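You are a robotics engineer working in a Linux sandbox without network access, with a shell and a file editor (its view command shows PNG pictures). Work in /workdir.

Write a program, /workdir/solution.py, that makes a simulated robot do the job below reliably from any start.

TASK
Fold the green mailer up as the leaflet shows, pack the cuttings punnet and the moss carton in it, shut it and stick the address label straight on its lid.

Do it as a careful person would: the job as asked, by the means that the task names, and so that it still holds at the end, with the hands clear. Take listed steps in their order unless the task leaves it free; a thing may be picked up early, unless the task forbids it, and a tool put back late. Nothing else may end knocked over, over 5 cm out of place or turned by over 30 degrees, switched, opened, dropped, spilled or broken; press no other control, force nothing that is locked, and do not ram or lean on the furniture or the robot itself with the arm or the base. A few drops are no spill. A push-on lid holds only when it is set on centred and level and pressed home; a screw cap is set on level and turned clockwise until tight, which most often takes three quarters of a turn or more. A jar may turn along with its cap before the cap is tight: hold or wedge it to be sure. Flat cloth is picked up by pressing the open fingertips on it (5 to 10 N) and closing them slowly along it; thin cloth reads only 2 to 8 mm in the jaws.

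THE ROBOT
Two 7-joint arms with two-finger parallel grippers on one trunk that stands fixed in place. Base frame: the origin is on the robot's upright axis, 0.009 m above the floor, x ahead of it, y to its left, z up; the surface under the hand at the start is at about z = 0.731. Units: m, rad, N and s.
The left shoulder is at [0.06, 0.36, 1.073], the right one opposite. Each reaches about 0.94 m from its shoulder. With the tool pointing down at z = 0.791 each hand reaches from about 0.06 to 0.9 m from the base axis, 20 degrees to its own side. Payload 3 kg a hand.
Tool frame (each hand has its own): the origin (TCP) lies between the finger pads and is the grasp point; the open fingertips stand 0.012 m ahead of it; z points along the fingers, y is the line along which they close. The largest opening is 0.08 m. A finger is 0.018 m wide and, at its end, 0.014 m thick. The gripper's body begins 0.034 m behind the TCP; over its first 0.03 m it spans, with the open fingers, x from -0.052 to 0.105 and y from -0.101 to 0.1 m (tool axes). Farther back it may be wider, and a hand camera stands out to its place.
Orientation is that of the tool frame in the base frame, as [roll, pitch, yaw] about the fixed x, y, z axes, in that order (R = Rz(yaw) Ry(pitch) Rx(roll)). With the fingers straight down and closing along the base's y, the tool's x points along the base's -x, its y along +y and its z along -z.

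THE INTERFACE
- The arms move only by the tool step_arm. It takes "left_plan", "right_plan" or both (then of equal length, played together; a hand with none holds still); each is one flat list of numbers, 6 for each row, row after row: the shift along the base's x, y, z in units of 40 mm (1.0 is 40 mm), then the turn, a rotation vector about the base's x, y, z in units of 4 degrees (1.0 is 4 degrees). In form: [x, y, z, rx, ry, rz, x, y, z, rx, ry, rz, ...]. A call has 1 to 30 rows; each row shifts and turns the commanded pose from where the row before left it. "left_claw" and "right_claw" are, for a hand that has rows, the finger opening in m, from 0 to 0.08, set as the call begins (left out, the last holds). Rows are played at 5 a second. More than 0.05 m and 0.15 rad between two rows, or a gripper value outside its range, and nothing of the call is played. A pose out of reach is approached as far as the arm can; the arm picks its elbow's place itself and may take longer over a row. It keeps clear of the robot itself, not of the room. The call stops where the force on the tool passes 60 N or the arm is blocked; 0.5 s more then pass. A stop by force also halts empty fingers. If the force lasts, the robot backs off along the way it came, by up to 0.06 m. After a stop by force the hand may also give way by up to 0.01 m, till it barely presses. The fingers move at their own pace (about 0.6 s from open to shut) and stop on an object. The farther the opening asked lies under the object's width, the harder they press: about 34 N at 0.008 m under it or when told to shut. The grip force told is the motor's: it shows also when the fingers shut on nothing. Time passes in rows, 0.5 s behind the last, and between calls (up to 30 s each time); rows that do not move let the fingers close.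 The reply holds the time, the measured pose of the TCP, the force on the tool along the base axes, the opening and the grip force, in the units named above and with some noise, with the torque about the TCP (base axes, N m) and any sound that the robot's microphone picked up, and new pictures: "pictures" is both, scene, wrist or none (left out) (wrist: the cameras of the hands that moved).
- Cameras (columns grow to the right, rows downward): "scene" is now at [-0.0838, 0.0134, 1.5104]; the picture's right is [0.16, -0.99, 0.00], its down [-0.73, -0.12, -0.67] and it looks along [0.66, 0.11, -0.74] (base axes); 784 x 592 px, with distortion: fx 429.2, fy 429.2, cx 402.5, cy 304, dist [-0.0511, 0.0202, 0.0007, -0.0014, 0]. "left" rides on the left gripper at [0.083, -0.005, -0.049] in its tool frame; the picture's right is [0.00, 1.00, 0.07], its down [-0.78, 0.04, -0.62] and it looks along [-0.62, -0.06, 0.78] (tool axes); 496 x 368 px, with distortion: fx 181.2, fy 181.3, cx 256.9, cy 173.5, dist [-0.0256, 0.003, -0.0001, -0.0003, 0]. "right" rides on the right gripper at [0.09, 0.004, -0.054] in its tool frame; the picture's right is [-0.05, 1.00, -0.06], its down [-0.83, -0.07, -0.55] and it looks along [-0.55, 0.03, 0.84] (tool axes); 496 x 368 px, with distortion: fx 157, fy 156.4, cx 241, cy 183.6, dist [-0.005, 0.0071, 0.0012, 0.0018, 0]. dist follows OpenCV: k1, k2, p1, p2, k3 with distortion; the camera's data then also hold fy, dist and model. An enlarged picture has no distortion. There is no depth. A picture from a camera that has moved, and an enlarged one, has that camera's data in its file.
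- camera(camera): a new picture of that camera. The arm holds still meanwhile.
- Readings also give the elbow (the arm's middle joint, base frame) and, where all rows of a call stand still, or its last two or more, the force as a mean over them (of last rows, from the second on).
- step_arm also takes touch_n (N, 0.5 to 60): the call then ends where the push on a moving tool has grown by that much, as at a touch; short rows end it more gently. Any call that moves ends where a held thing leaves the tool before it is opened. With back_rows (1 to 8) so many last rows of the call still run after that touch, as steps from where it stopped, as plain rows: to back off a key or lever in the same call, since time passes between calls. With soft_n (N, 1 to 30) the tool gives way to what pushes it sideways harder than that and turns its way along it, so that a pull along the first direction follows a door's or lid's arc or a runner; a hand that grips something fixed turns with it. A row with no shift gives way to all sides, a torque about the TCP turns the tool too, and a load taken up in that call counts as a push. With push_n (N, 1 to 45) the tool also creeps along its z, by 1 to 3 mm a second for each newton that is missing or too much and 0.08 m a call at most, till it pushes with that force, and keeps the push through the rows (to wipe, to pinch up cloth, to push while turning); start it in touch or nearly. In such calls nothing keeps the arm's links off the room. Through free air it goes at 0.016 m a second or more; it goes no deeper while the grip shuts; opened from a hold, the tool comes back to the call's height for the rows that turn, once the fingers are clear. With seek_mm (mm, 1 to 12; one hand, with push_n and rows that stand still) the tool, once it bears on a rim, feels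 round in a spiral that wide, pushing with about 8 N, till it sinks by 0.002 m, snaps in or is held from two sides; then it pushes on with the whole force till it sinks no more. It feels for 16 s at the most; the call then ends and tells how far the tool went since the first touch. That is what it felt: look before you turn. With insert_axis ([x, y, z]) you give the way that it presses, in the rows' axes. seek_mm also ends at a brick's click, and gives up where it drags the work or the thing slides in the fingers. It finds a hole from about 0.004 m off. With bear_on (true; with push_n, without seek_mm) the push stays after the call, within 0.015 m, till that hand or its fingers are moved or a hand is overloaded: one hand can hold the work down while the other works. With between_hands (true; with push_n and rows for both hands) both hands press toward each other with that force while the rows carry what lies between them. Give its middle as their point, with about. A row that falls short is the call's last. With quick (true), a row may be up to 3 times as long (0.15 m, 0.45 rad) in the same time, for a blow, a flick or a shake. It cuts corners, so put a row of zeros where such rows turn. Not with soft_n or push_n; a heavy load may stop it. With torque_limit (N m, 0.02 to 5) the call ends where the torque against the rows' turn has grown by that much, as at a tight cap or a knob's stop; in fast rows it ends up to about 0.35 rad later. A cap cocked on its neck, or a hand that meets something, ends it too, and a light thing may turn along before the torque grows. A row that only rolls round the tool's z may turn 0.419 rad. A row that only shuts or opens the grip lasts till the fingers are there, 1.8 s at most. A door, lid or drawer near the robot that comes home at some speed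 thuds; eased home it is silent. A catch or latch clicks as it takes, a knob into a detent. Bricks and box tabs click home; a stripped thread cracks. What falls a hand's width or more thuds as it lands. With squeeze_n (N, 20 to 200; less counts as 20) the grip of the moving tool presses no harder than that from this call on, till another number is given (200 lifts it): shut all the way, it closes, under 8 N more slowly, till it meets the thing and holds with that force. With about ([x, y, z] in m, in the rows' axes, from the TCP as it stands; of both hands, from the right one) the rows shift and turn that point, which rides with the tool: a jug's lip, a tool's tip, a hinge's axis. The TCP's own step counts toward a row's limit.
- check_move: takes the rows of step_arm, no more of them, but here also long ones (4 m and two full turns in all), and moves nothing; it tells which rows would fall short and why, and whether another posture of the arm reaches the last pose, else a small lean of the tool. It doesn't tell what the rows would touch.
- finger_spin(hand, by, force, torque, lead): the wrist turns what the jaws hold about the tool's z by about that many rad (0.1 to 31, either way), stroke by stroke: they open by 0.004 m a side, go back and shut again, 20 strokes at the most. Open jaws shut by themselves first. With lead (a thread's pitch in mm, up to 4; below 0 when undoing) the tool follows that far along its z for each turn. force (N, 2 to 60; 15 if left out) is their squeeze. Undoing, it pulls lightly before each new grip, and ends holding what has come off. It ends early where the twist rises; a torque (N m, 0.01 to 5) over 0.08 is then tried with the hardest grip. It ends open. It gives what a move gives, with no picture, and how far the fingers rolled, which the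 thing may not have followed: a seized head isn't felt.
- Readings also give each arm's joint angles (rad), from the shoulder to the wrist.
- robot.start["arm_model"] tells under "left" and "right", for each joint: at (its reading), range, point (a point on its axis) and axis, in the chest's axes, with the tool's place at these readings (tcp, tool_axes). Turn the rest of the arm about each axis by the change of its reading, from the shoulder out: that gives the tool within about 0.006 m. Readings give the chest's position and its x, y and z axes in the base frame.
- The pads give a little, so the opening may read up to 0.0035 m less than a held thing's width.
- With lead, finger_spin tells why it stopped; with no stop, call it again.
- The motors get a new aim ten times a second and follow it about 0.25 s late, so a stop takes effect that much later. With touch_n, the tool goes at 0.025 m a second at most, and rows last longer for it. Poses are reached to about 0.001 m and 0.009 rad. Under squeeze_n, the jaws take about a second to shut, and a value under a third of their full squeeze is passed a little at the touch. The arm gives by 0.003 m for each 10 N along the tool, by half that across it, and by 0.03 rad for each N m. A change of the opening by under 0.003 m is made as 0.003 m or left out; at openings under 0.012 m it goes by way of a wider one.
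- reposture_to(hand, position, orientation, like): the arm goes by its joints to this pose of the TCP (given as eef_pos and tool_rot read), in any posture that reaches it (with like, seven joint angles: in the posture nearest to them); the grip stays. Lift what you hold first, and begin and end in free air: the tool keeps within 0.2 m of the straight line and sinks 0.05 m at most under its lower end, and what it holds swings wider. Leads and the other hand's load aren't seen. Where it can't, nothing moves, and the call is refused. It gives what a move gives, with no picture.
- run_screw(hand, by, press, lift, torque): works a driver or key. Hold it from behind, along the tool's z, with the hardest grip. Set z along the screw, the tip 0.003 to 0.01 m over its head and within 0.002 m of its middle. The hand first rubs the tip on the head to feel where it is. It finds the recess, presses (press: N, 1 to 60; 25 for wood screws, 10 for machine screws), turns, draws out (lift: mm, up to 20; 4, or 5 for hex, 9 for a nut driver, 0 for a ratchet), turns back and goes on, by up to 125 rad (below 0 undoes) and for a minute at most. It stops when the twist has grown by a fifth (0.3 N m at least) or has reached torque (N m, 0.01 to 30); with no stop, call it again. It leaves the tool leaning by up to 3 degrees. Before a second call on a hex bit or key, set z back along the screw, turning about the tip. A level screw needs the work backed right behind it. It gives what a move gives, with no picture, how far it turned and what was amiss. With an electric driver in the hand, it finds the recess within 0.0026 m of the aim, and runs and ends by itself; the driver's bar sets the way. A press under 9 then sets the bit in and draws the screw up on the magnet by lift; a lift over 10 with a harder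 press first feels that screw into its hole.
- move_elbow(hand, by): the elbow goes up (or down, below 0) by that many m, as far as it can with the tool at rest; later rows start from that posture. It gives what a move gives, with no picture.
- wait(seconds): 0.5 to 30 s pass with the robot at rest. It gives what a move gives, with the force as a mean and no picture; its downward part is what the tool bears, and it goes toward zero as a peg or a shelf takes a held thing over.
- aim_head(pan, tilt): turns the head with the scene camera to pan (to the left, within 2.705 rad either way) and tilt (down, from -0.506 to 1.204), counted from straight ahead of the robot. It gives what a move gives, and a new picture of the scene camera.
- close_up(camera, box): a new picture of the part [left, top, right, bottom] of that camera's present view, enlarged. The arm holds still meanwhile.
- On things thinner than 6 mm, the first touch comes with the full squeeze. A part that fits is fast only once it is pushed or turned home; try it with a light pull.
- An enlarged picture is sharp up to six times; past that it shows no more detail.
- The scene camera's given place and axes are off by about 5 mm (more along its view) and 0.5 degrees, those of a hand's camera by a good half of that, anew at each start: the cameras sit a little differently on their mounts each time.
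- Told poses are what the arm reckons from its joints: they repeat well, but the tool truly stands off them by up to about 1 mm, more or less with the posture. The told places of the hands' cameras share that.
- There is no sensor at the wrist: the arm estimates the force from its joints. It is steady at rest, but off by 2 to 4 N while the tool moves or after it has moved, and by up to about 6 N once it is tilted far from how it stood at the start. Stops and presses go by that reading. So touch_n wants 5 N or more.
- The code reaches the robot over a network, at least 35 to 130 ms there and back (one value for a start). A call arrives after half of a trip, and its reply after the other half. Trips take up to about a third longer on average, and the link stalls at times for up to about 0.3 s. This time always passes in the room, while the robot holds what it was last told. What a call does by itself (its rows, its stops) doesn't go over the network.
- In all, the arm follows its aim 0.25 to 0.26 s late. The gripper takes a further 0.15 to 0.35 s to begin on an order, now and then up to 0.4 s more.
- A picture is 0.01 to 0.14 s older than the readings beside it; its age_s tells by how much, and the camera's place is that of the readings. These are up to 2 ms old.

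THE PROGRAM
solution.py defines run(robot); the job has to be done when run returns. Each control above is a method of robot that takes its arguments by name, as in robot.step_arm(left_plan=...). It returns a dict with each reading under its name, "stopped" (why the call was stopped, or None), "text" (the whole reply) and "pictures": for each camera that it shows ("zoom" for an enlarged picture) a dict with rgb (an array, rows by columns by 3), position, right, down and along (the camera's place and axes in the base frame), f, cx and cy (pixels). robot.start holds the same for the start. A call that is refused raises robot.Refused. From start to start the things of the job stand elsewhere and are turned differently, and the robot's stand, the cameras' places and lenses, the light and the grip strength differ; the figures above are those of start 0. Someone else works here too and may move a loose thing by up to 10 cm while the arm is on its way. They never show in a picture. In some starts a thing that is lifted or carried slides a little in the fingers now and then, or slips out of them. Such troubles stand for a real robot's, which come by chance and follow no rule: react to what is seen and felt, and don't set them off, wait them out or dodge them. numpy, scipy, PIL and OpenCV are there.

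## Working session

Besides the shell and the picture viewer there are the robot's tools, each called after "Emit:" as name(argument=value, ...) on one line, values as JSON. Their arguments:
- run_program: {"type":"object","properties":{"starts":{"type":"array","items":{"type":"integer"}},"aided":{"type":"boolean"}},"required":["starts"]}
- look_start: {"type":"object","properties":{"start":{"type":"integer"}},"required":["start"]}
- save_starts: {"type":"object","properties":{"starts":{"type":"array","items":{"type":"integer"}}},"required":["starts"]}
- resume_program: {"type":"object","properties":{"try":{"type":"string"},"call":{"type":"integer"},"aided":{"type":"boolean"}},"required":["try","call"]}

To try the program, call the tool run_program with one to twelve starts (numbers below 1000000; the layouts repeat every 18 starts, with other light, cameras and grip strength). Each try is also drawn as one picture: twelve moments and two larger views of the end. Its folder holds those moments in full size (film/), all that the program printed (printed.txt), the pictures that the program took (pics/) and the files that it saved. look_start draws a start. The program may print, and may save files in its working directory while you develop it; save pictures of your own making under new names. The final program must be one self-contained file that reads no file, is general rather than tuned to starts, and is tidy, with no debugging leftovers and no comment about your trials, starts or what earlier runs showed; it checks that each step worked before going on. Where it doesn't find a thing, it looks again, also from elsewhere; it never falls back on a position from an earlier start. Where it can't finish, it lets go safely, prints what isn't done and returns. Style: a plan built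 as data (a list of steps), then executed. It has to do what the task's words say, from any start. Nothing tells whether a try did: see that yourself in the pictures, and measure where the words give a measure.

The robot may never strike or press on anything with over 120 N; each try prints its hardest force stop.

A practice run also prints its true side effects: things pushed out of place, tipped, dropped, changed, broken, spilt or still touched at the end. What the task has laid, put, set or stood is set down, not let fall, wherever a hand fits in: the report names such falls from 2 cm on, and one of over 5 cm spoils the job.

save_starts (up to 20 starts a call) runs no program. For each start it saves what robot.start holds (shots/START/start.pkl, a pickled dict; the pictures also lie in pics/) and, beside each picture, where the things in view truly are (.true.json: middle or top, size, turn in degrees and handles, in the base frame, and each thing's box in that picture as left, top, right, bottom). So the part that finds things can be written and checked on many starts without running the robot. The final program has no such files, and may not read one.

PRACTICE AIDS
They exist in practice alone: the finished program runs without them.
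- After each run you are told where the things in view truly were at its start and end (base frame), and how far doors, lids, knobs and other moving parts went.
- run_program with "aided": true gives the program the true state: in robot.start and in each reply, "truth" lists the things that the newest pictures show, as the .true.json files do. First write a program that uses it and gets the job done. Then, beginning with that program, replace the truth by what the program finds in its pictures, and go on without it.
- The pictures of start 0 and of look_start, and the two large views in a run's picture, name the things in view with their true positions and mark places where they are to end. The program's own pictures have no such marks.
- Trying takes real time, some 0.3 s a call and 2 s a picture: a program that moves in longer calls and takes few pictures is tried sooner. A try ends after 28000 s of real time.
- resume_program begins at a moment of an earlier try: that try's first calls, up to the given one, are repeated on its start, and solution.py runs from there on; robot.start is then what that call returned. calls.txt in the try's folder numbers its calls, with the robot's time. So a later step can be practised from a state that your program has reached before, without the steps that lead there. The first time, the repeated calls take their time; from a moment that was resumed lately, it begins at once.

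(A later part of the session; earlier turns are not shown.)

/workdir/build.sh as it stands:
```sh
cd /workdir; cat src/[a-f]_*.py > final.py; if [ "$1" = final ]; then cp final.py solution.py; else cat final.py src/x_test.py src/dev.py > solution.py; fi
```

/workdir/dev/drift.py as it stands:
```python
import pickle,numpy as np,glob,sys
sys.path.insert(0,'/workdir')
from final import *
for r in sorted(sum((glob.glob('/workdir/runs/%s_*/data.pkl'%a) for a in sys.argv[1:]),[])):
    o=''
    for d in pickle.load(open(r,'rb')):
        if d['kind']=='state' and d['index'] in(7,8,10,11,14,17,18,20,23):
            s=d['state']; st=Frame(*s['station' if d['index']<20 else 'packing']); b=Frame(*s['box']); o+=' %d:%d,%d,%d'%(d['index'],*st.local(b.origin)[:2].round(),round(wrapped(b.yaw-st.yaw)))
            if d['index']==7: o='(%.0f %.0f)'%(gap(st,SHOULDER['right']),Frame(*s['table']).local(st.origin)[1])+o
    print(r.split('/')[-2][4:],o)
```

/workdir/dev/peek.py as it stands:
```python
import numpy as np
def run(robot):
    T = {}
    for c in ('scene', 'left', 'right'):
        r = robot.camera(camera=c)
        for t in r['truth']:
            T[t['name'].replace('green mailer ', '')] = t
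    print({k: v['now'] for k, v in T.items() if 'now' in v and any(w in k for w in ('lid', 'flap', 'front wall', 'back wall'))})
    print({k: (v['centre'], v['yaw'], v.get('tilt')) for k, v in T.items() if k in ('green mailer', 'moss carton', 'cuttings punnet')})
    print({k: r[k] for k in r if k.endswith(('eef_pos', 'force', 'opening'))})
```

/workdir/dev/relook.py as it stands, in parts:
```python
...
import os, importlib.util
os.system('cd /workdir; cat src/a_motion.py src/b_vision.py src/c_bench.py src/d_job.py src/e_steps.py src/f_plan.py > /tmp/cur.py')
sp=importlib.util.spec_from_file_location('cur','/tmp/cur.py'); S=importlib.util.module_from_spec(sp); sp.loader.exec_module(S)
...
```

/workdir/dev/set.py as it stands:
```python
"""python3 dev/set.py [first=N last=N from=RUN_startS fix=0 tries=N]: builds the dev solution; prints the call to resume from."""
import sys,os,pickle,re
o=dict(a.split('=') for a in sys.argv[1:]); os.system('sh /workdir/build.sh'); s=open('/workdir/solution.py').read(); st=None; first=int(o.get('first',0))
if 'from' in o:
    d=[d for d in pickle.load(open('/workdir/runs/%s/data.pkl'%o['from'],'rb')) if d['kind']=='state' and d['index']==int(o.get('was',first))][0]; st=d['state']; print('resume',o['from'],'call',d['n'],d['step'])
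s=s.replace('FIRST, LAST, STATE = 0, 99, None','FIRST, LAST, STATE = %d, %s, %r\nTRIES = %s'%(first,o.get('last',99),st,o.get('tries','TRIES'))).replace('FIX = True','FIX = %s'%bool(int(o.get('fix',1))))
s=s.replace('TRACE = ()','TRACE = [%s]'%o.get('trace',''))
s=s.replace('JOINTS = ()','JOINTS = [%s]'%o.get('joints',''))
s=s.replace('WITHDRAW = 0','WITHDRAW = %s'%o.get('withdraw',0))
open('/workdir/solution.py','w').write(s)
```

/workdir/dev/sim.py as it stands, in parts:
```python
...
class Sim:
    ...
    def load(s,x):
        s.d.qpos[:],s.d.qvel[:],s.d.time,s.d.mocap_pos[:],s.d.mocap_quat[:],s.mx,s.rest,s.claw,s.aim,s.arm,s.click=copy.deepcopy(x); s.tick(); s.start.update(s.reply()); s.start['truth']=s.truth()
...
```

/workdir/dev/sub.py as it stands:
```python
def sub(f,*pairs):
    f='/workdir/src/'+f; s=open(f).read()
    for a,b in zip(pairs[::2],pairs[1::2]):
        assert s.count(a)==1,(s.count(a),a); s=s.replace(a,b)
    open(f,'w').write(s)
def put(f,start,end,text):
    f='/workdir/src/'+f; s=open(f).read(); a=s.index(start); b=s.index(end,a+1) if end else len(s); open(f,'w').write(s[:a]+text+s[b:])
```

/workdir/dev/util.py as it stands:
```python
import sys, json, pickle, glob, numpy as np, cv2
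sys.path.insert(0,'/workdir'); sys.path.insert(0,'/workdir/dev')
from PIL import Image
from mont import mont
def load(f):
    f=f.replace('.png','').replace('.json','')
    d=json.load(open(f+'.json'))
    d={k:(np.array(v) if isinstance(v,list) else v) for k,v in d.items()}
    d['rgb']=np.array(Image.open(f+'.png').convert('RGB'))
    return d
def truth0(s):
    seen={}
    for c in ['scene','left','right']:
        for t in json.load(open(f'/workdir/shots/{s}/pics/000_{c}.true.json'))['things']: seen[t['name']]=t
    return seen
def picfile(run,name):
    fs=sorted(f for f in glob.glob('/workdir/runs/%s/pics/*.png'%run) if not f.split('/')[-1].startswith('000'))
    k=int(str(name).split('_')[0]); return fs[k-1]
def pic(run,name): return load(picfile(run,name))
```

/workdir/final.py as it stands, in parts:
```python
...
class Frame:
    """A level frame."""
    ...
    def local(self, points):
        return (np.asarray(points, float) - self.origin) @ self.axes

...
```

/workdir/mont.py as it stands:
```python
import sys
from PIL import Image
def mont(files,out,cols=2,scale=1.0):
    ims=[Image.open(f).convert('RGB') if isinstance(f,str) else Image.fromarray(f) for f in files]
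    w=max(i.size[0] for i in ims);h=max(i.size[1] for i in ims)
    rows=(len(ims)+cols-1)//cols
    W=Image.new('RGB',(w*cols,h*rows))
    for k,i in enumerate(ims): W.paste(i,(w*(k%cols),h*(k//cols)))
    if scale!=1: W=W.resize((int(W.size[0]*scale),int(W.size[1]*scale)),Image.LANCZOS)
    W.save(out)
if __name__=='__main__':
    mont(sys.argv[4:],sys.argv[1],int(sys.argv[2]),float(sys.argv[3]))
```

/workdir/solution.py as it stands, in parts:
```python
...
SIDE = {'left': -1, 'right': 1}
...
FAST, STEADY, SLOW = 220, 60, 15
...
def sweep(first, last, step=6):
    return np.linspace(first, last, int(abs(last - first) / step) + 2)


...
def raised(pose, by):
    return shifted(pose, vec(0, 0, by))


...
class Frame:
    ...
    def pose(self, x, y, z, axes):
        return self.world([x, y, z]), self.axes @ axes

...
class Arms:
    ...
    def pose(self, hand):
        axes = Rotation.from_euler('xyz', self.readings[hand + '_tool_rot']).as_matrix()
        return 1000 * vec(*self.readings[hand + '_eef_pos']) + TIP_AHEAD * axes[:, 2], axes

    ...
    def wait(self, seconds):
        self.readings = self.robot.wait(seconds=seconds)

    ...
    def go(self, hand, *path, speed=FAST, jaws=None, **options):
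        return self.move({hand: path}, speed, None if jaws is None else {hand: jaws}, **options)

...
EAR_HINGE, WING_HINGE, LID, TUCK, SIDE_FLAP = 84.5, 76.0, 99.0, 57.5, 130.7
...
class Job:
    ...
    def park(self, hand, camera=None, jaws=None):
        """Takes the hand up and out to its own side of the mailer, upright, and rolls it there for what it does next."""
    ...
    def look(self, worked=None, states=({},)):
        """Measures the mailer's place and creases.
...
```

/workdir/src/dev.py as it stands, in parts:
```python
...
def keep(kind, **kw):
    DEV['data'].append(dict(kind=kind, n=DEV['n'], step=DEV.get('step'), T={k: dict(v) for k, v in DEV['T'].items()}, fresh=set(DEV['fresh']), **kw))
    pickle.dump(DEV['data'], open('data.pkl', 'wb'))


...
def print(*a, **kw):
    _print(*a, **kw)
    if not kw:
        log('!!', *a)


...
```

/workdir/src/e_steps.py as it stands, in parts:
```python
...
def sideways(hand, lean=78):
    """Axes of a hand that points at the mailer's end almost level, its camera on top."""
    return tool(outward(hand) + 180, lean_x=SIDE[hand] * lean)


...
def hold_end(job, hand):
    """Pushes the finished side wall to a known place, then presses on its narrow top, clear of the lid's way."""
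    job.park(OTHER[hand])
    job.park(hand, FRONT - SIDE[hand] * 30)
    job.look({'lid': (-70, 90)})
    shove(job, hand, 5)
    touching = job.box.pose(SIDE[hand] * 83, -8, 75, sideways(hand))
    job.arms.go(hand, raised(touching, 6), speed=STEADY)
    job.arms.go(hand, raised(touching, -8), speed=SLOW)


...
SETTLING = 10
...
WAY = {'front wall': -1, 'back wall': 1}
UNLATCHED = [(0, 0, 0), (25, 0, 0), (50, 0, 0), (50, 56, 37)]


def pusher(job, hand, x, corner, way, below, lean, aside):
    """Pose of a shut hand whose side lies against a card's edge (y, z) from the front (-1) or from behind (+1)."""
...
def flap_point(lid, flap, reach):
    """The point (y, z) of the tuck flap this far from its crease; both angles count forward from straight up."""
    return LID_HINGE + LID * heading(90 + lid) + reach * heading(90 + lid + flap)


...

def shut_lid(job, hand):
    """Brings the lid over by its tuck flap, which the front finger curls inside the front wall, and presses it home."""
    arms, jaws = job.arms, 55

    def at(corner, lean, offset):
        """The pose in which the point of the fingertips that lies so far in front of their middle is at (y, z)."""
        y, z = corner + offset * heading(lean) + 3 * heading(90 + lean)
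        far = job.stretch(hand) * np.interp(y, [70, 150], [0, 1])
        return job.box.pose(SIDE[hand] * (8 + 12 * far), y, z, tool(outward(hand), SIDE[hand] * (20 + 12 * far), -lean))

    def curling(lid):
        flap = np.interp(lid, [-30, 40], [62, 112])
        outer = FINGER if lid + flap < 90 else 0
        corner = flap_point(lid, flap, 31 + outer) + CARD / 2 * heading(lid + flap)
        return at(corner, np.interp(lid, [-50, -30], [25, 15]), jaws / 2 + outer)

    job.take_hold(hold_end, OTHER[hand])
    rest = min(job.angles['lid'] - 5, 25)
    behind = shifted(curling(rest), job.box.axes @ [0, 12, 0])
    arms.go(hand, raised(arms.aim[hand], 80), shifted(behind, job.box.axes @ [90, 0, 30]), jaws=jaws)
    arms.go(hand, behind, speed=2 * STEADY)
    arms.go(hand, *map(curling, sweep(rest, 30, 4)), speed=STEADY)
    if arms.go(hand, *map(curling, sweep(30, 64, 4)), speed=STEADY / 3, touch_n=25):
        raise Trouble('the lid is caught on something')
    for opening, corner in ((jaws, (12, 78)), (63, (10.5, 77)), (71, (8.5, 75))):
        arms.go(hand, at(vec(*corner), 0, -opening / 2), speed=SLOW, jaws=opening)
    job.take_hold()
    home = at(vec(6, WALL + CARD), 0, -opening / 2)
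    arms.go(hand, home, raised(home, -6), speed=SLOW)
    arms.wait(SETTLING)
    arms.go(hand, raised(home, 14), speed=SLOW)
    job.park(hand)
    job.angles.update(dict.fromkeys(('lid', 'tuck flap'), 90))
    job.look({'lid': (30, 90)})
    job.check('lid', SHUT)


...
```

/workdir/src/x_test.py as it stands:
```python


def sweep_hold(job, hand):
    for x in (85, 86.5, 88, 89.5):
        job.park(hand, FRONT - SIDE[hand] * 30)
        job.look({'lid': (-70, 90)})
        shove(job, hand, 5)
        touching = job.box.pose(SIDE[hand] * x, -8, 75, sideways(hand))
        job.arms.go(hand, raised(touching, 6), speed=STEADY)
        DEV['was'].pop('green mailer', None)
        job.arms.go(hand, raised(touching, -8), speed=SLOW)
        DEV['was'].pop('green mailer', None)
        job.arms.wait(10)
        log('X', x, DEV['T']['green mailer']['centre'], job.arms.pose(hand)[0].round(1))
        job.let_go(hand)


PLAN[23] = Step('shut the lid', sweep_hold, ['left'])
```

```bash
cd /workdir && : > src/x_test.py && cd dev && python3 - <<'EOF'
from sub import *
sub('e_steps.py',
"job.box.pose(SIDE[hand] * 83, -8, 75, sideways(hand))", "job.box.pose(SIDE[hand] * 85.5, -8, 75, sideways(hand))",
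"UNLATCHED = [(0, 0, 0), (25, 0, 0), (50, 0, 0), (50, 56, 37)]\n",
"UNLATCHED = [(0, 0, 0), (25, 0, 0), (50, 0, 0), (50, 56, 37)]\nLID_STATES = [{'lid': lid, 'tuck flap': flap} for lid, flap in ((90, 90), (68, 100), (52, 60))]\n",
'''def shut_lid(job, hand):
''',
'''def lift_lid(job, hand):
    """Pushes a lid that has sprung half open back up by the edge of its tuck flap."""
    def at(lid, reach=TUCK - 4):
        return pusher(job, hand, SIDE[hand] * 20, flap_point(lid, 62, reach), -1, 20, 15, 20)

    job.park(hand, jaws=0)
    job.arms.go(hand, raised(at(56, TUCK + 18), 80), at(56, TUCK + 18))
    job.arms.go(hand, *map(at, sweep(56, -50)), speed=STEADY)
    job.arms.wait(SETTLING)
    job.arms.go(hand, *map(at, sweep(-50, 25)), speed=STEADY)
    job.park(hand)
    job.look({'lid': (-50, 90)})


def shut_lid(job, hand):
''',
"flap = np.interp(lid, [-30, 40], [62, 112])", "flap = np.interp(lid, [max(rest, -30), 40], [62, 112])",
"""    rest = min(job.angles['lid'] - 5, 25)
""", """    if job.angles['lid'] > 15:
        lift_lid(job, hand)
    rest = min(job.angles['lid'] - 5, 15)
""",
"""    job.angles.update(dict.fromkeys(('lid', 'tuck flap'), 90))
    job.look({'lid': (30, 90)})
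""", """    job.look({'lid': (30, 90)}, LID_STATES)
""")
EOF
cd /workdir; python3 dev/set.py first=23 last=23 from=062_start142 fix=0 tries=1 trace=23 withdraw=1; sed -i "s/'lid': -5[0-9.]*, 'tuck flap': [0-9.]*/'lid': 52, 'tuck flap': 60/" solution.py; grep -o "'lid': [0-9.-]*, 'tuck flap': [0-9.]*" solution.py; tail -1 runs/065_start142/calls.txt
```

```text
resume 062_start142 call 462 shut the lid
'lid': 52, 'tuck flap': 60
'lid': 52, 'tuck flap': 60
527 905.4 s step_arm
```

Emit:
resume_program(try="065_start142", call=527, aided=true)

```text
start 142: the program ran to its end; ended at 1015 s after 119 calls; force stops 0; side effects: none; picture: runs/067_start142/film.png
truly, at the start (base frame, m): green mailer middle [0.567, 0.185, 0.741], turned -114.0 degrees; cuttings punnet middle [0.538, -0.174, 0.75], turned 27.0 degrees; green mailer inside top [0.571, 0.183, 0.742], turned -114.0 degrees; moss carton middle [0.483, -0.404, 0.748], turned -122.0 degrees; address label middle [0.566, -0.281, 0.815], turned -89.0 degrees; label feeder middle [0.611, -0.28, 0.777], turned -89.0 degrees; green mailer front wall middle [0.492, 0.219, 0.741], turned to 0.0 degrees (shut 90.0, open 0.0); green mailer right front ear middle [0.449, 0.12, 0.741], turned to -0.0 degrees (shut 90.0, open 0.0); green mailer left front ear middle [0.537, 0.316, 0.741], turned to -0.0 degrees (shut 90.0, open 0.0); green mailer right outer wall middle [0.518, 0.075, 0.741], turned to -0.0 degrees (shut 90.0, open 0.0); mailer leaflet middle [0.776, -0.332, 0.881], turned -94.0 degrees; green mailer right wall top middle [0.503, 0.044, 0.741], turned to -0.0 degrees (shut 90.0, open 0.0); green mailer left outer wall middle [0.617, 0.294, 0.741], turned to -0.0 degrees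 (shut 90.0, open 0.0); green mailer back wall middle [0.643, 0.15, 0.741], turned to -0.0 degrees (shut 90.0, open 0.0); green mailer right back ear middle [0.597, 0.053, 0.741], turned to 0.0 degrees (shut 90.0, open 0.0); green mailer right inner wall middle [0.489, 0.013, 0.741], turned to -0.0 degrees (shut 90.0, open 0.0)
truly, at the end (base frame, m): green mailer middle [0.516, 0.131, 0.741], turned -90.0 degrees; address label middle [0.566, -0.281, 0.815], turned -89.0 degrees; corner post middle [0.608, -0.566, 0.808], turned -59.0 degrees; corner post middle [0.628, -0.598, 0.808], turned -59.0 degrees; clear pane middle [0.479, -0.644, 0.796], turned -97.0 degrees; clear pane middle [0.438, -0.638, 0.796], turned -97.0 degrees; clear pane middle [0.516, -0.648, 0.796], turned -97.0 degrees; green mailer left wall top middle [0.517, 0.216, 0.804], turned to 94.8 degrees (shut 90.0, open 0.0); clear pane middle [0.553, -0.653, 0.796], turned -97.0 degrees; label feeder middle [0.611, -0.28, 0.777], turned -89.0 degrees; corner post middle [0.647, -0.629, 0.808], turned -59.0 degrees; mailer leaflet middle [0.776, -0.332, 0.881], turned -94.0 degrees; green mailer left outer wall middle [0.517, 0.219, 0.773], turned to 89.6 degrees (shut 90.0, open 0.0); green mailer left lid wing middle [0.518, 0.205, 0.779], turned to 96.2 degrees (shut 90.0, open 0.0); green mailer left inner wall middle [0.517, 0.212, 0.773], turned to 84.5 degrees (shut 90.0, open 0.0); corner post middle [0.666, -0.661, 0.808], turned -59.0 degrees
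truly, parts that move: green mailer front wall turns from 90 (shut) to 0 (open) degrees: 0 at the start, 0 to 91.2 on the way, 89.2 at the end; green mailer right front ear turns from 90 (shut) to 0 (open) degrees: -0 at the start, -0 to 89.5 on the way, 89.5 at the end; green mailer left front ear turns from 90 (shut) to 0 (open) degrees: -0 at the start, -0 to -0 on the way, -0 at the end; green mailer right outer wall turns from 90 (shut) to 0 (open) degrees: -0 at the start, -0 to 89.6 on the way, 89.6 at the end; green mailer right wall top turns from 90 (shut) to 0 (open) degrees: -0 at the start, -0 to 91.3 on the way, 91.3 at the end; green mailer left outer wall turns from 90 (shut) to 0 (open) degrees: -0 at the start, -0 to 89.6 on the way, 89.6 at the end; green mailer back wall turns from 90 (shut) to 0 (open) degrees: -0 at the start, -0 to 91.2 on the way, 91.2 at the end; green mailer right back ear turns from 90 (shut) to 0 (open) degrees: 0 at the start, 0 to 89.4 on the way, 89.4 at the end
The mailer is folded, packed, shut and labelled.
```

```bash
cd /workdir; grep -v ",150 \|,149 " runs/067_start142/log.txt | cut -c1-130
```

```text
5 910s STEP 23 shut the lid | before: 3 2
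8 911s p1 r 578,-16,370 g80 F1,0,2 o0,2,-2 box=4,-2,1,0,0 lwt=95 llw=96
14 916s p5 l -302,-23,370 g80 F0,1,-2 o0,0,1
20 918s   look 009 0.75 d=-0.9,-0.1,0.2 lfe=92? lbe=89? rfe=92? rbe=89? riw=90? 
23 923s p12 l -114,-8,59 g54 F0,2,-1 o0,-1,2 box=-1,0,1,0,0 L=415,48,75,1,0
26 924s p14 l -92,-8,59 g54 F-3,1,-3 o-1,0,2 L=410,48,75,1,0
29 926s p16 l -97,-8,81 g54 F-1,1,-5 o-1,0,2
32 927s p18 l -86,-8,81 g54 F0,0,-4 o-1,0,2 P=-4,2,13,179,0
35 929s p20 l -84,-7,74 g54 F1,1,19 o-1,-1,2
44 934s p26 r 19,-105,61 g0 F0,-3,2 o1,2,20 C=-3,4,33,0,0 l=55 rfe=90
47 941s p28 r 20,57,174 g0 F1,-2,1 o1,1,18 bw=88 l=-25 tf=51
50 944s p30 r 19,109,158 g0 F0,-2,1 o1,1,19 l=-43 tf=42
53 955s p32 r 19,108,158 g0 F0,-1,1 o1,1,18
56 961s p34 r 20,-51,135 g0 F1,0,2 o1,1,18 l=-4 tf=66
65 965s   look 040 0.72 d=0.7,-1.3,-0.5 
68 968s p43 r 98,78,234 g55 F1,-1,0 o2,1,20 box=1,-1,2,0,0 L=412,42,75,1,0
71 970s p45 r 8,78,203 g55 F1,-1,2 o2,1,19
74 973s p47 r 9,3,142 g55 F3,-2,4 o2,1,19 l=32 tf=101
77 978s p49 r 8,-17,87 g55 F3,-4,3 o2,1,19 l=66 tf=111
80 979s p51 r 8,-16,86 g55 F5,-4,10 o2,1,18 tf=103
83 980s p53 r 8,-21,82 g64 F1,3,4 o2,1,19 l=72
86 982s p55 r 8,-25,79 g72 F1,5,4 o2,1,19 bw=91
89 984s p57 l -124,-6,87 g54 F1,1,-3 o2,2,4 box=0,-3,1,0,0 P=-4,0,13,179,0 C=-3,2,33,0,0
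92 986s p59 r 7,-29,66 g71 F2,0,10 o1,1,-2 l=92 tf=88
95 997s p61 r 7,-29,66 g71 F2,0,10 o1,1,-2
98 999s p63 r 7,-30,83 g71 F0,-1,1 o1,1,-2
107 1003s   look 069 0.80 d=0.4,-0.7,0.3 rlw=102? 
110 1007s p72 l -123,-4,261 g54 F1,1,-2 o1,0,1 L=412,51,75,1,0
113 1010s p74 l -309,-18,371 g80 F1,1,-2 o1,1,1
116 1011s p76 r 250,6,261 g71 F0,0,1 o1,1,-2
119 1014s p78 r 571,-15,371 g80 F1,0,2 o1,1,-2
119 1014s !! The mailer is folded, packed, shut and labelled.
119 1014s END
```

```bash
cd /workdir
cat dev/dry.py; sed -n 294,308p runs/062_start136/calls.txt
```

```text
"""Kinematics-only run of the whole plan: reach, joint margins, arm spacing, hand-to-feeder room. python3 dev/dry.py 0,1,2 [v]"""
import sys,os,pickle,time; sys.path[:0]=['/workdir','/workdir/dev']
os.environ['OPENBLAS_NUM_THREADS']='1'; os.system('sh /workdir/build.sh')
import sim; from sim import Arm,A,HP,Rot,rod,truth0
import final as S; from final import *
from multiprocessing import Pool
cv2.setNumThreads(1)
BN=pickle.load(open('/workdir/dev/benches.pkl','rb'))
def dense(v):
    v=A(v,float); return np.unique(np.vstack([a+(v-a)*t for a in v for t in(0,.17,.33,.5)]).round(),axis=0)
PTS={k:dense(v) for k,v in HP.items()}; ALL=np.vstack(list(PTS.values())); WHO=sum(([k]*len(v) for k,v in PTS.items()),[])
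def boxd(f,p,lo,hi):
    q=f.local(p); d=np.maximum(A(lo)-q,q-A(hi)); d=np.linalg.norm(np.maximum(d,0),axis=1)+np.minimum(d.max(1),0); return round(d.min()),WHO[d.argmin()]
class Dry:
    Refused=sim.Refused
    def __init__(s,n):
        st=s.st=pickle.load(open(f'/workdir/shots/{n}/start.pkl','rb')); s.clutter,tb,th=BN[n]; s.tb=Frame(*tb); s.th={k.replace('label','feeder'):Frame(*v) for k,v in th.items()}
        s.clutter[:262,:243]=0; s.clutter[:196,243:380]=0
        s.arm={h:Arm(st['arm_model'][h],A(st['chest position'])) for h in HANDS}; s.aim={h:(A(st[h+'_eef_pos']),Rot.from_euler('xyz',st[h+'_tool_rot']).as_matrix()) for h in HANDS}
        s.claw=dict.fromkeys(HANDS,.08); s.t=0; s.calls=0; s.step=''; s.reset(); s.start=s.reply()
    def reset(s): s.marg={}; s.near=(9,''); s.fd=(999,''); s.wall=(999,''); s.rep=[]; s.trunk=999
    def reply(s,stopped=None):
        r={'stopped':stopped,'text':'click','time_s':s.t,'left_grasp_force':0,'right_grasp_force':0}; s.calls+=1
        for h in HANDS: r.update({h+'_eef_pos':s.aim[h][0],h+'_tool_rot':Rot.from_matrix(s.aim[h][1]).as_euler('xyz'),h+'_force':[0,0,0],h+'_opening':max(s.claw[h],.044 if 'pack' in s.step else .003),h+'_joint angles':s.arm[h].q})
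        return r
    def step_arm(s,left_plan=None,right_plan=None,left_claw=None,right_claw=None,touch_n=None,**kw):
        rows={h:A(p).reshape(-1,6) for h,p in zip(HANDS,(left_plan,right_plan)) if p is not None}
        for h,c in zip(HANDS,(left_claw,right_claw)):
            if c is not None: assert h in rows and 0<=c<=.08; s.claw[h]=c
        n=len(next(iter(rows.values()))); assert n<=30; s.t+=.6+n*.2
        for i in range(n):
            for h,r in rows.items():
                assert np.linalg.norm(r[i,:3])<=1.25 and np.linalg.norm(r[i,3:])<=2.14
                s.aim[h]=s.aim[h][0]+r[i,:3]*.04*(.41 if touch_n==6 else 1),spin(r[i,3:]*4)@s.aim[h][1]
                a=s.arm[h]; e=a.ik(*s.aim[h]); mg=np.minimum(a.q-a.rg[:,0],a.rg[:,1]-a.q)
                s.marg[h]=min(s.marg.get(h,(9,0)),(round(float(mg.min() if e<.002 else -e),3),int(mg.argmin())+1))
                p=1000*s.aim[h][0]+ALL@s.aim[h][1].T
                s.fd=min(s.fd,boxd(s.th['feeder'],p,(-60,-14,0),(60,104,75)),boxd(s.th['feeder'],p,(-26,-38,70),(26,0,76)))
                s.wall=min(s.wall,boxd(s.tb,p,(-900,505,0),(2000,900,900)),boxd(s.tb,p,(460,330,0),(1400,900,140)),boxd(s.tb,p,(460,380,0),(1400,900,285)))
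                s.trunk=min(s.trunk,p[:,0].min())
            cl,cr=(s.arm[h].caps() for h in HANDS)
            pl,pr=(A([np.linspace(v[0],v[1],7) for v in c.values()]) for c in(cl,cr)); rr=A([v[2] for v in cl.values()])
            D=np.linalg.norm(pl[:,None,:,None]-pr[None,:,None],axis=-1).min((2,3))-rr[:,None]-rr; ia,ib=np.unravel_index(D.argmin(),D.shape)
            s.near=min(s.near,(round(float(D.min()),3),list(cl)[ia]+'/'+list(cl)[ib]))
            D=np.linalg.norm(pl[:2,None,:,None]-pl[None,5:,None],axis=-1).min((2,3))-rr[:2,None]-rr[5:]; ia,ib=np.unravel_index(D.argmin(),D.shape)
            s.near=min(s.near,(round(float(D.min()),3),'own '+list(cl)[ia]+'/'+list(cl)[ib+5]))
        if os.environ.get('TR','@') in s.step:
            for h in rows:
                B=s.job.box; print('   ',h[0],B.local(1000*s.aim[h][0]).round().astype(int),(B.axes.T@-s.aim[h][1][:,2]).round(1),'cam%.0f'%azimuth(s.aim[h][1][:,0]),s.arm[h].q.round(1),s.marg[h],s.near if s.near[0]<.03 else '',s.fd if s.fd[0]<15 else '')
            s.reset()
        return s.reply('touch' if touch_n==6 else None)
    def wait(s,seconds): s.t+=seconds; return s.reply()
    def reposture_to(s,hand,position,orientation,like):
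        a=s.arm[hand]; s.rep.append(hand[0]); a.q=np.clip(like,*a.rg.T); a.ik(*s.aim[hand],n=60); return s.reply()
REST={'front wall':[0,39,39,39,39,83],'back wall':[0,0,0,24,24,85]}
def one(n):
    r=Dry(n); job=r.job=Job(r); out=[]; rest={k:list(v) for k,v in REST.items()}
    class E:
        errors={}
        take=close_up=lambda *a,**k:None
        table=lambda *a:r.tb
        rode_along=lambda *a:False
        def find(s,p,name,area,ext,**k): return r.th[name] if ext[0]>200 else None if ext[0]==4 else area
        def fit(s,p,box,ang,lee,calibrate=False): return box,ang,1
    job.eyes=E(); job.search=lambda name,*a:r.th[name]
    def look(worked=None,*a,**k):
        for c in worked or {}:
            job.angles[c]=(rest[c] or [90]).pop(0) if c in rest else 95 if 'ear' in c or 'wing' in c else job.angles[c]
    job.look=look
    def init(s,*a): s.frame,s.clutter=r.tb,r.clutter
    Bench.__init__=init; sl=slide
    def logged(job,hand,frames,*a,**k):
        out.append('    slide %s %s'%(hand,' > '.join('%.0f,%.0f,%.0f'%(*r.tb.local(f.origin)[:2],f.yaw) for f in (frames[0],frames[len(frames)//2],frames[-1])))); sl(job,hand,frames,*a,**k)
    S.slide=logged
    if hasattr(S,'DRY'): S.DRY(job)
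    for st in PLAN:
        r.step=st.name; r.reset(); t0=time.time()
        if st.name=='put the creased mailer in place' and 'DRIFT' in os.environ: dy,da=eval(os.environ['DRIFT']); job.box=job.box.moved(-2,dy,0,da); job.take_hold()
        try: job.take_hold(*st.hold); st.action(job,*st.arguments)
        except Trouble as e: out.append('  TROUBLE %s %s'%(st.name,e)); break
        w=[f'{h[0]}{v}' for h,v in r.marg.items() if v[0]<.06]+[f'near{r.near}']*(r.near[0]<.012)+[f'feeder{r.fd}']*(r.fd[0]<12)+[f'wall{r.wall}']*(r.wall[0]<15)+['rep'+''.join(r.rep)]*bool(r.rep)+['x%.0f'%r.trunk]*int(r.trunk<170)+['%.0fs cpu'%(time.time()-t0)]*(time.time()-t0>8)
        if w: out.append('  %s: %s'%(st.name,' '.join(w).replace("'",'').replace(', ',',')))
    return '%d station %.0f,%.0f,%.0f (%.0f) pack +%.0f (%.0f) %.0fs %d calls\n'%(n,*r.tb.local(job.station.origin)[:2],job.station.yaw-r.tb.yaw,gap(job.station,SHOULDER['right']),gap(job.station,job.packing),gap(job.packing,SHOULDER['right']),r.t,r.calls)+'\n'.join(l for l in out if len(sys.argv)>2 or 'slide ' not in l)
if __name__=='__main__':
    for o in Pool(2,maxtasksperchild=1).imap(one,eval('[%s]'%sys.argv[1]) if sys.argv[1]!='all' else range(18)): print(o.rstrip())
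294 495.6 s camera
295 495.8 s camera
296 497.3 s step_arm
297 498.5 s step_arm
298 500.1 s step_arm
299 501.9 s step_arm
300 507.5 s step_arm
301 509.0 s step_arm
302 512.8 s step_arm
303 513.7 s step_arm
304 515.2 s step_arm
305 517.9 s step_arm
306 519.8 s step_arm
307 521.8 s step_arm
308 524.5 s step_arm
```

```bash
cd /workdir && python3 dev/drift.py 062_start136 2>&1 | tail -20; TR="roll the left" python3 dev/dry.py 10 2>&1 | cut -c1-220 | tail -40
```

```text
    l [-50 -51  56] [-0.7  0.   0.7] cam95 [ 0.   0.2 -0.1  2.7  1.4  0.8 -2.9] (0.297, 4)  
    l [-78 -51  92] [-0.7 -0.   0.7] cam95 [-0.   0.1 -0.2  2.8  1.2  0.8 -2.8] (0.253, 4)  
    l [-250  -51  162] [ 0. -0.  1.] cam95 [-0.4 -0.2 -0.1  2.9 -0.   0.5 -1.9] (0.143, 4)  
    l [-250    0  162] [0. 0. 1.] cam-175 [-0.6 -0.1  0.1  2.7  0.   0.5 -0.4] (0.158, 4)  
    r [250   0 162] [0. 0. 1.] cam-175 [ 0.8  0.3 -0.   2.2  0.   0.7  0.7] (0.835, 4)  
    r [250   0 162] [-0.  0.  1.] cam-85 [ 0.6  0.3  0.2  2.2 -0.1  0.7 -0.8] (0.835, 4)  
    r [ 77 -59  86] [ 0.7 -0.   0.7] cam-85 [ 0.2  0.9  0.9  2.1  0.6 -0.2 -1.6] (0.422, 6)  
    r [ 50 -59  56] [ 0.7 -0.   0.7] cam-85 [ 0.3  1.   0.8  2.   0.6 -0.2 -1.6] (0.409, 6)  
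    r [ 50 -51  56] [ 0.7 -0.   0.7] cam-85 [ 0.3  1.   0.8  2.   0.6 -0.1 -1.6] (0.416, 6)  
    r [ 50 -51  56] [ 0.7 -0.   0.7] cam-85 [ 0.3  1.   0.8  2.   0.6 -0.1 -1.6] (0.43, 6)  
10 station 255,96,-8 (735) pack +60 (687) 629s 288 calls
  crease the front and back walls: x169
  TROUBLE shut the lid the lid stands at -54 degrees
```

```bash
cd /workdir && python3 - <<'EOF'
s=open('dev/dry.py').read()
s=s.replace("'text':'click',","'text':'click'*(.007 in s.claw.values()),")
s=s.replace("        for c in worked or {}:\n","        if a and 'lid' in a[0][0]: job.angles.update(a[0][0])\n        for c in worked or {}:\n")
open('dev/dry.py','w').write(s)
EOF
TR="roll the left" python3 dev/dry.py 10 2>&1 | cut -c1-220 | tail -24; grep -n "def caps" -A16 dev/sim.py | cut -c1-260; python3 - <<'EOF'
import pickle,sys
sys.path.insert(0,'/workdir')
from final import *
import glob
for run in sorted(glob.glob('runs/*_start136')+glob.glob('runs/*_start10')):
    try: D=pickle.load(open(run+'/data.pkl','rb'))
    except: continue
    for d in D:
        if d['kind']=='state' and 'roll the left' in d['step']:
            s=d['state']; b,st=Frame(*s['box']),Frame(*s['station']); print(run,s['box'],s['station'],st.local(b.origin).round(),round(b.yaw-st.yaw,1))
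EOF
```

```text
    l [-50 -51  56] [-0.7  0.   0.7] cam95 [ 0.   0.2 -0.1  2.7  1.4  0.8 -2.9] (0.296, 4)  
    l [-78 -51  92] [-0.7 -0.   0.7] cam95 [-0.   0.1 -0.2  2.8  1.2  0.8 -2.8] (0.253, 4)  
    l [-250  -51  162] [ 0. -0.  1.] cam95 [-0.4 -0.2 -0.1  2.9 -0.   0.5 -1.9] (0.143, 4)  
    l [-250    0  162] [-0.  0.  1.] cam-175 [-0.6 -0.1  0.1  2.7  0.   0.5 -0.4] (0.158, 4)  
    r [250 -20 162] [0. 0. 1.] cam-175 [ 1.   0.3 -0.2  2.3  0.1  0.6  0.7] (0.78, 4)  
    r [250   0 162] [-0.  0.  1.] cam-85 [ 0.7  0.3  0.   2.2 -0.   0.7 -0.9] (0.784, 4)  
    r [ 77 -59  86] [0.7 0.  0.7] cam-85 [ 0.2  0.9  0.9  2.1  1.  -0.1 -1.9] (0.446, 6)  
    r [ 50 -59  56] [0.7 0.  0.7] cam-85 [ 0.3  1.   0.9  1.9  0.9 -0.1 -1.9] (0.43, 6)  
    r [ 50 -51  56] [0.7 0.  0.7] cam-85 [ 0.3  1.   0.8  1.9  0.9 -0.1 -1.9] (0.439, 6)  
    r [ 50 -51  56] [0.7 0.  0.7] cam-85 [ 0.3  1.   0.8  1.9  0.9 -0.1 -1.9] (0.458, 6)  
10 station 255,96,-8 (735) pack +60 (687) 778s 369 calls
  crease the front and back walls: x169
  stick the label on: x144
61:    def caps(s):
62-        a,B,ps,ax=s.fk(s.q); z=B[:,2]; u=ax[4]*np.sign(ax[4]@(ps[3]-ps[4])); n=ax[5]; W=ps[4]
63-        return {'column':(ps[1]-[0,0,.333],ps[1]-[0,0,.05],.065),'shoulder':(ps[1]-.06*ax[1],ps[1]+.06*ax[1],.065),'upper':(ps[1],ps[3],.06),'elbow':(ps[3]-.06*ax[3],ps[3]+.06*ax[3],.06),'fore':(W+.36*u,W+.21*u,.06),'side+':(W+.075*n+.14*u,W+.085*n,.04),'si
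64-class Refused(Exception): pass
65-class Sim:
66-    Refused=Refused
67-    def __init__(s,start=1,pose=None,edge=75,mu=.85,muc=.35,verbose=True):
68-        st=pickle.load(open(f'/workdir/shots/{start}/start.pkl','rb')); T=truth0(start); s.T=T; s.verbose=verbose
69-        m=T['green mailer']; z=s.z=m['foot_top_z'][0]; pose=pose or (*m['centre'][:2],m['yaw']); RB=Rot.from_euler('z',pose[2],degrees=True).as_matrix()
70-        s.mesh={}
71-        def geom(n,pts,extra): s.mesh[n]=A(pts,float)/1000; return f'<geom name="{n}" type="mesh" mesh="{n}" {extra}/>'
72-        def body(k):
73-            par,h,o,poly,L=P[k]
74-            g=geom(k,[(x-h[0],y-h[1],t) for x,y in poly for t in(-1.5,1.5)],f'density="170" friction="{muc}"')+''.join(body(c) for c in P if P[c][0]==k)
75-            if not par: return f'<body name="base" pos="{pose[0]} {pose[1]} {z+.0015}" quat="{S(quat(RB))}"><freejoint/>{g}</body>'
76-            return f'<body name="{k}" pos="{S((A(h)-P[par][1])/1000)} 0"><joint name="{k}" axis="{o[1]} {-o[0]} 0" range="-3.1 {1.75 if k[1:] in("wt","iw") else 3.1}" armature="2e-5" solimpfriction=".9995 .9999 .001" solreffriction=".002 1" damping="{L*3e-5
77-        def box(n,c,sz,R,extra,free=''): return f'<body name="{n}" pos="{S(c)}" quat="{S(quat(R))}">{free}'+geom(n,[A([a,b,c_])*sz*500 for a in(-1,1) for b in(-1,1) for c_ in(-1,1)],extra)+'</body>'
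runs/047_start10 ([435.59, 280.58, 733.71], 283.93) ([412.23, 276.54, 733.7], -83.4) [-1. 24.  0.] 367.3
runs/055_start10 ([416.95, 269.5, 733.71], -83.92) ([414.51, 266.91, 733.7], -83.4) [-2.  3.  0.] -0.5
runs/056_start10 ([424.48, 270.82, 733.71], -82.65) ([414.49, 266.79, 733.7], -83.4) [-3. 10.  0.] 0.8
runs/060_start10 ([413.69, 266.54, 733.7], -83.47) ([414.49, 266.79, 733.7], -83.4) [ 0. -1.  0.] -0.1
runs/062_start136 ([434.64, 275.2, 734.6], -85.13) ([429.48, 272.7, 734.6], -85.6) [-2.  5.  0.] 0.5
```

```bash
cd /workdir && sed -i "s/r.step=st.name; r.reset(); t0=time.time()/r.step=st.name; r.reset(); t0=time.time(); job.arms.heard=''/" dev/dry.py && TR="roll the left" python3 dev/dry.py 10 2>&1 | cut -c1-220 | tail -24; python3 - <<'EOF'
import pickle,sys
sys.path[:0]=['/workdir','/workdir/dev']
from final import *
from util import truth0
print(truth0(10)['green mailer']['centre'],truth0(10)['green mailer']['yaw'])
for run in ('runs/056_start10','runs/062_start136'):
    D=pickle.load(open(run+'/data.pkl','rb'))
    s=[d for d in D if d['kind']=='state'][3]['state']; t=Frame(*s['table']); print(s['table'], t.local(s['station'][0]), s['station'][1]-t.yaw, s['places'])
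EOF
```

```text
    l [-243  -28   77] [-0.2 -0.   1. ] cam-161 [-0.6  0.2  0.1  2.7  0.5  0.4 -0.6] (0.286, 4)  
    l [-243  -28   17] [-0.2 -0.   1. ] cam-161 [-0.6  0.4  0.2  2.7  0.7  0.2 -0.7] (0.314, 4)  
    l [-209  -28   55] [-0.3 -0.   0.9] cam-161 [-0.7  0.2  0.3  2.7  0.7  0.4 -0.8] (0.33, 4)  
    l [-76 -20 113] [-0.3 -0.   0.9] cam-175 [-0.4 -0.   0.4  2.8  0.9  0.5 -0.7] (0.226, 4)  
    r [ 50 -51  56] [0.7 0.  0.7] cam-85 [ 0.3  1.   0.8  1.9  1.  -0.1 -1.9] (0.461, 6)  
    l [-121  -20  107] [-0.3 -0.   0.9] cam-175 [-0.4  0.   0.3  2.8  0.8  0.5 -0.8] (0.232, 4)  
    l [-72 -20  72] [-0.3 -0.   0.9] cam-175 [-0.3  0.2  0.3  2.8  1.   0.3 -0.9] (0.238, 4)  
    l [-72 -20  67] [-0.3 -0.   0.9] cam-175 [-0.3  0.2  0.3  2.8  1.   0.3 -0.9] (0.279, 4)  
    l [-72 -20  58] [-0.2 -0.   1. ] cam-175 [-0.2  0.2  0.3  2.8  0.9  0.2 -0.7] (0.264, 4)  
    l [-74 -20  53] [-0.1 -0.   1. ] cam-175 [-0.1  0.2  0.2  2.8  0.7  0.1 -0.6] (0.244, 4) (0.026, 'body/cam') 
    l [-77 -20  49] [-0.1 -0.   1. ] cam-175 [ 0.1  0.2  0.   2.8  0.5  0.1 -0.3] (0.225, 4) (0.011, 'side-/side+') 
    l [-80 -20  46] [0. 0. 1.] cam-175 [ 0.2  0.3 -0.1  2.8  0.4  0.1 -0.2] (0.219, 4) (0.007, 'side-/side+') 
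    l [-85 -20  44] [0. 0. 1.] cam-175 [ 0.2  0.3 -0.1  2.8  0.4  0.1 -0.2] (0.22, 4) (0.011, 'side-/side+') 
    l [-85 -20  44] [0. 0. 1.] cam-175 [ 0.2  0.3 -0.1  2.8  0.4  0.1 -0.2] (0.221, 4) (0.011, 'side-/side+') 
    l [-85 -20  34] [0. 0. 1.] cam-175 [ 0.2  0.3 -0.1  2.8  0.4  0.  -0.2] (0.224, 4) (0.011, 'side-/side+') 
    l [-85 -20  34] [0. 0. 1.] cam-175 [ 0.2  0.3 -0.1  2.8  0.4  0.  -0.3] (0.235, 4) (0.01, 'side-/side+') 
    l [-85 -20  99] [0. 0. 1.] cam-175 [ 0.5  0.  -0.5  2.9  0.1  0.2  0. ] (0.165, 4) (0.011, 'side-/side+') 
    l [-85 -20  99] [0. 0. 1.] cam-175 [ 0.5  0.  -0.5  2.9  0.1  0.2  0. ] (0.165, 4)  
    l [-85 -20  86] [0. 0. 1.] cam-175 [ 0.5  0.1 -0.4  2.9  0.2  0.2 -0. ] (0.169, 4) (0.022, 'side-/side+') 
    l [-85 -20  71] [0. 0. 1.] cam-175 [ 0.4  0.2 -0.3  2.8  0.3  0.2 -0.1] (0.177, 4) (0.014, 'side-/side+') 
    l [-85 -20 114] [0. 0. 1.] cam-175 [ 0.5 -0.  -0.6  2.9 -0.1  0.3  0.1] (0.16, 4)  
10 station 255,96,-8 (735) pack +60 (687) 812s 390 calls
  crease the front and back walls: x169
  stick the label on: x144
[0.5, 0.23, 0.735] -94.0
([283.6, 503.94, 733.7], -77.4) [259.99142896  76.00507527   0.        ] -6.0 {'feeder': ([583.91, -34.19, 733.7], -77.4), 'punnet': ([489.72, -155.94, 733.7], -26.4), 'carton': ([690.38, -217.1, 733.7], -164.4)}
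([283.8, 506.87, 734.6], -77.6) [259.98998988  91.99704595   0.        ] -8.0 {'feeder': ([582.66, -34.26, 734.6], -77.6), 'punnet': ([489.11, -153.16, 734.6], -26.6), 'carton': ([691.59, -217.72, 734.6], -164.6)}
```

```bash
cd /workdir && cp src/e_steps.py /tmp/e0.py; t() { cp /tmp/e0.py src/e_steps.py; python3 - "$@" <<'EOF'
import sys
s=open('/workdir/src/e_steps.py').read()
a=sys.argv[1:]
for o,n in zip(a[::2],a[1::2]):
    assert o in s,o
    s=s.replace(o,n)
open('/workdir/src/e_steps.py','w').write(s)
EOF
echo "== $2 $4"; TR="roll the left" python3 dev/dry.py 10 2>&1 | cut -c1-220 | tail -14 | sed -n '2,3p;10p'; cp /tmp/e0.py src/e_steps.py; }
t "-12 * job.stretch(hand)))" "-12 * side * job.stretch('right')))"
t "-12 * job.stretch(hand)))" "-12 * job.stretch('right')))"
t "47, tool(outward(hand), side * 42)" "51, tool(outward(hand), side * 47)"
t "47, tool(outward(hand), side * 42)" "53, tool(outward(hand), side * 50)"
t "side * 42, -HALF_DEPTH, 47, tool(outward(hand), side * 42)" "side * 50, -HALF_DEPTH, 51, tool(outward(hand), side * 45)"
t "-20 - skew / 2" "10 - skew / 2"
```

```text
== -12 * side * job.stretch('right'))) 
    l [-80 -18  46] [-0.   0.2  1. ] cam-175 [-0.   0.2  0.   2.7  0.   0.3  0.1] (0.307, 4)  
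    l [-85 -18  43] [-0.   0.2  1. ] cam-175 [-0.   0.3  0.   2.7  0.   0.3  0.1] (0.308, 4)  
    l [-85 -18  70] [-0.   0.2  1. ] cam-175 [-0.   0.2  0.   2.7  0.   0.4  0.1] (0.283, 4)  
== -12 * job.stretch('right'))) 
    l [-85 -22  43] [ 0.  -0.2  1. ] cam-175 [ 0.2  0.4  0.1  2.6  2.1 -0.1 -1.8] (0.398, 4) (0.015, 'side+/side+') 
    l [-85 -22  43] [ 0.  -0.2  1. ] cam-175 [ 0.2  0.4  0.1  2.6  2.1 -0.1 -1.8] (0.474, 4) (0.015, 'side+/side+') 
    l [-85 -22 113] [ 0.  -0.2  1. ] cam-175 [-0.7  0.3  0.9  2.5  2.3 -0.4 -2.1] (0.199, 6) (-0.001, 'side+/side+') 
== 51, tool(outward(hand), side * 47) 
    l [-80 -20  46] [ 0. -0.  1.] cam-175 [ 0.2  0.3 -0.1  2.8  0.4  0.1 -0.2] (0.219, 4) (0.024, 'side-/side+') 
    l [-85 -20  44] [ 0. -0.  1.] cam-175 [ 0.2  0.3 -0.1  2.8  0.4  0.1 -0.2] (0.22, 4) (0.026, 'side-/side+') 
    l [-85 -20  71] [ 0. -0.  1.] cam-175 [ 0.4  0.2 -0.3  2.8  0.3  0.2 -0.1] (0.177, 4)  
== 53, tool(outward(hand), side * 50) 
    l [-80 -20  46] [0. 0. 1.] cam-175 [ 0.2  0.3 -0.1  2.8  0.4  0.1 -0.2] (0.219, 4)  
    l [-85 -20  43] [0. 0. 1.] cam-175 [ 0.2  0.3 -0.1  2.8  0.4  0.1 -0.2] (0.22, 4)  
    l [-85 -20  71] [0. 0. 1.] cam-175 [ 0.4  0.2 -0.3  2.8  0.3  0.2 -0.1] (0.177, 4)  
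== side * 50, -HALF_DEPTH, 51, tool(outward(hand), side * 45) 
    l [-80 -20  46] [0. 0. 1.] cam-175 [ 0.2  0.3 -0.1  2.8  0.4  0.1 -0.2] (0.219, 4) (0.024, 'side-/side+') 
    l [-85 -20  44] [0. 0. 1.] cam-175 [ 0.2  0.3 -0.1  2.8  0.4  0.1 -0.2] (0.22, 4) (0.026, 'side-/side+') 
    l [-85 -20  71] [0. 0. 1.] cam-175 [ 0.4  0.2 -0.3  2.8  0.3  0.2 -0.1] (0.177, 4)  
== 10 - skew / 2 
    l [-80  10  46] [0. 0. 1.] cam-175 [ 0.2  0.3 -0.1  2.7  0.3  0.1 -0.1] (0.301, 4) (0.026, 'side-/side+') 
    l [-85  10  44] [0. 0. 1.] cam-175 [ 0.2  0.3 -0.1  2.7  0.3  0.1 -0.1] (0.301, 4) (0.029, 'side-/side+') 
    l [-85  10  71] [0. 0. 1.] cam-175 [ 0.2  0.2 -0.2  2.8  0.2  0.2 -0.1] (0.267, 4)  
```

```bash
cd /workdir && cat > dev/try_edit.sh <<'XEOF'
# usage: . dev/try_edit.sh; t FILE "command" old new [old new ...]
t() { f=$1; c=$2; shift; shift; cp src/$f /tmp/keep.py; python3 - $f "$@" <<'EOF'
import sys
p='/workdir/src/'+sys.argv[1]; s=open(p).read()
a=sys.argv[2:]
for o,n in zip(a[::2],a[1::2]):
    assert o in s,o
    s=s.replace(o,n)
open(p,'w').write(s)
EOF
echo "== $2 $4"; sh -c "$c"; cp /tmp/keep.py src/$f; }
XEOF
. dev/try_edit.sh; sed -i 's/s.near if s.near\[0\]<.03 else/s.near if s.near[0]<.045 else/' dev/dry.py; C='TR="roll the left" python3 dev/dry.py 10 2>&1 | cut -c1-220 | tail -14 | sed -n "2,3p;10p"'
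t e_steps.py "$C" "-12 * job.stretch(hand)))" "(5 if side < 0 else -12) * job.stretch('right')))"
t e_steps.py "$C" "-12 * job.stretch(hand)))" "(5 if side < 0 else -12) * job.stretch('right')))" "47, tool(outward(hand), side * 42)" "49, tool(outward(hand), side * 44)"
grep -n "^HP" -A8 dev/sim.py | cut -c1-900; python3 dev/dry.py all | grep station
```

```text
== (5 if side < 0 else -12) * job.stretch('right'))) 
    l [-80 -19  46] [-0.   0.1  1. ] cam-175 [ 0.1  0.2 -0.1  2.8  0.2  0.2 -0. ] (0.248, 4) (0.021, 'side-/side+') 
    l [-85 -19  43] [-0.   0.1  1. ] cam-175 [ 0.1  0.3 -0.1  2.8  0.2  0.2 -0. ] (0.249, 4) (0.024, 'side-/side+') 
    l [-85 -19  70] [-0.   0.1  1. ] cam-175 [ 0.2  0.1 -0.1  2.8  0.1  0.3  0. ] (0.218, 4) (0.026, 'side-/side+') 
== (5 if side < 0 else -12) * job.stretch('right'))) 49, tool(outward(hand), side * 44)
  crease the front and back walls: x169
  stick the label on: x144
27:HP={'body':lay([(46,-16,16,-97,97),(52,-19,19,-102,102),(100,-27,27,-102,102),(112,-31,31,-90,90)]),
28-    'block':lay([(46,-52,-32,-14,14),(82,-52,-32,-14,14)]),'cam':lay([(55,70,105,-14,14),(90,70,105,-14,14)]),
29-    'stick':[(x,y,12-w) for x,w in((25,90),(25,102),(80,75),(80,87)) for y in(-8,8)],
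30-    'pilot':lay([(115,30,88,-22,22),(160,30,88,-22,22)]),
31-    'wrist':[(r*np.cos(a),r*np.sin(a),12-w) for w,r in((112,44),(140,55),(290,55)) for a in np.arange(10)*np.pi/5]}
32-FING=lambda s:[(x,s*y,z) for x,y,z in lay([(0,-8.4,8.4,0,12.8),(.6,-9,9,0,13.3),(17,-9,9,0,13.3)])]
33-ROOT=lambda s:[(x,s*y,z) for x,y,z in lay([(15,-9,9,.5,13.3),(30,-10.5,10.5,.5,21.5),(38,-11.5,11.5,.5,24.5),(46,-11.5,11.5,.5,24.5)])]
34-def S(v): return ' '.join('%.6g'%x for x in np.ravel(v))
35-def quat(R): return Rot.from_matrix(R).as_quat()[[3,0,1,2]]
0 station 270,76,0 (753) pack +100 (690) 818s 389 calls
1 station 220,76,0 (667) pack +0 (667) 784s 374 calls
2 station 250,72,0 (850) pack +150 (732) 811s 389 calls
3 station 255,76,0 (715) pack +30 (688) 796s 379 calls
4 station 280,64,-2 (867) pack +140 (765) 809s 389 calls
5 station 250,64,0 (757) pack +85 (687) 838s 395 calls
6 station 240,80,-6 (745) pack +75 (688) 804s 382 calls
7 station 250,76,0 (770) pack +95 (690) 774s 370 calls
8 station 240,76,0 (815) pack +155 (689) 832s 399 calls
9 station 180,80,-2 (651) pack +0 (651) 822s 394 calls
10 station 255,96,-8 (735) pack +60 (687) 812s 390 calls
11 station 245,76,0 (737) pack +55 (687) 781s 371 calls
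12 station 175,72,0 (723) pack +40 (686) 812s 389 calls
13 station 250,76,0 (690) pack +5 (686) 765s 363 calls
14 station 245,100,-10 (807) pack +140 (688) 831s 400 calls
15 station 185,96,-10 (766) pack +85 (688) 799s 380 calls
16 station 230,76,0 (673) pack +0 (673) 790s 374 calls
17 station 220,76,0 (665) pack +0 (665) 783s 374 calls
```

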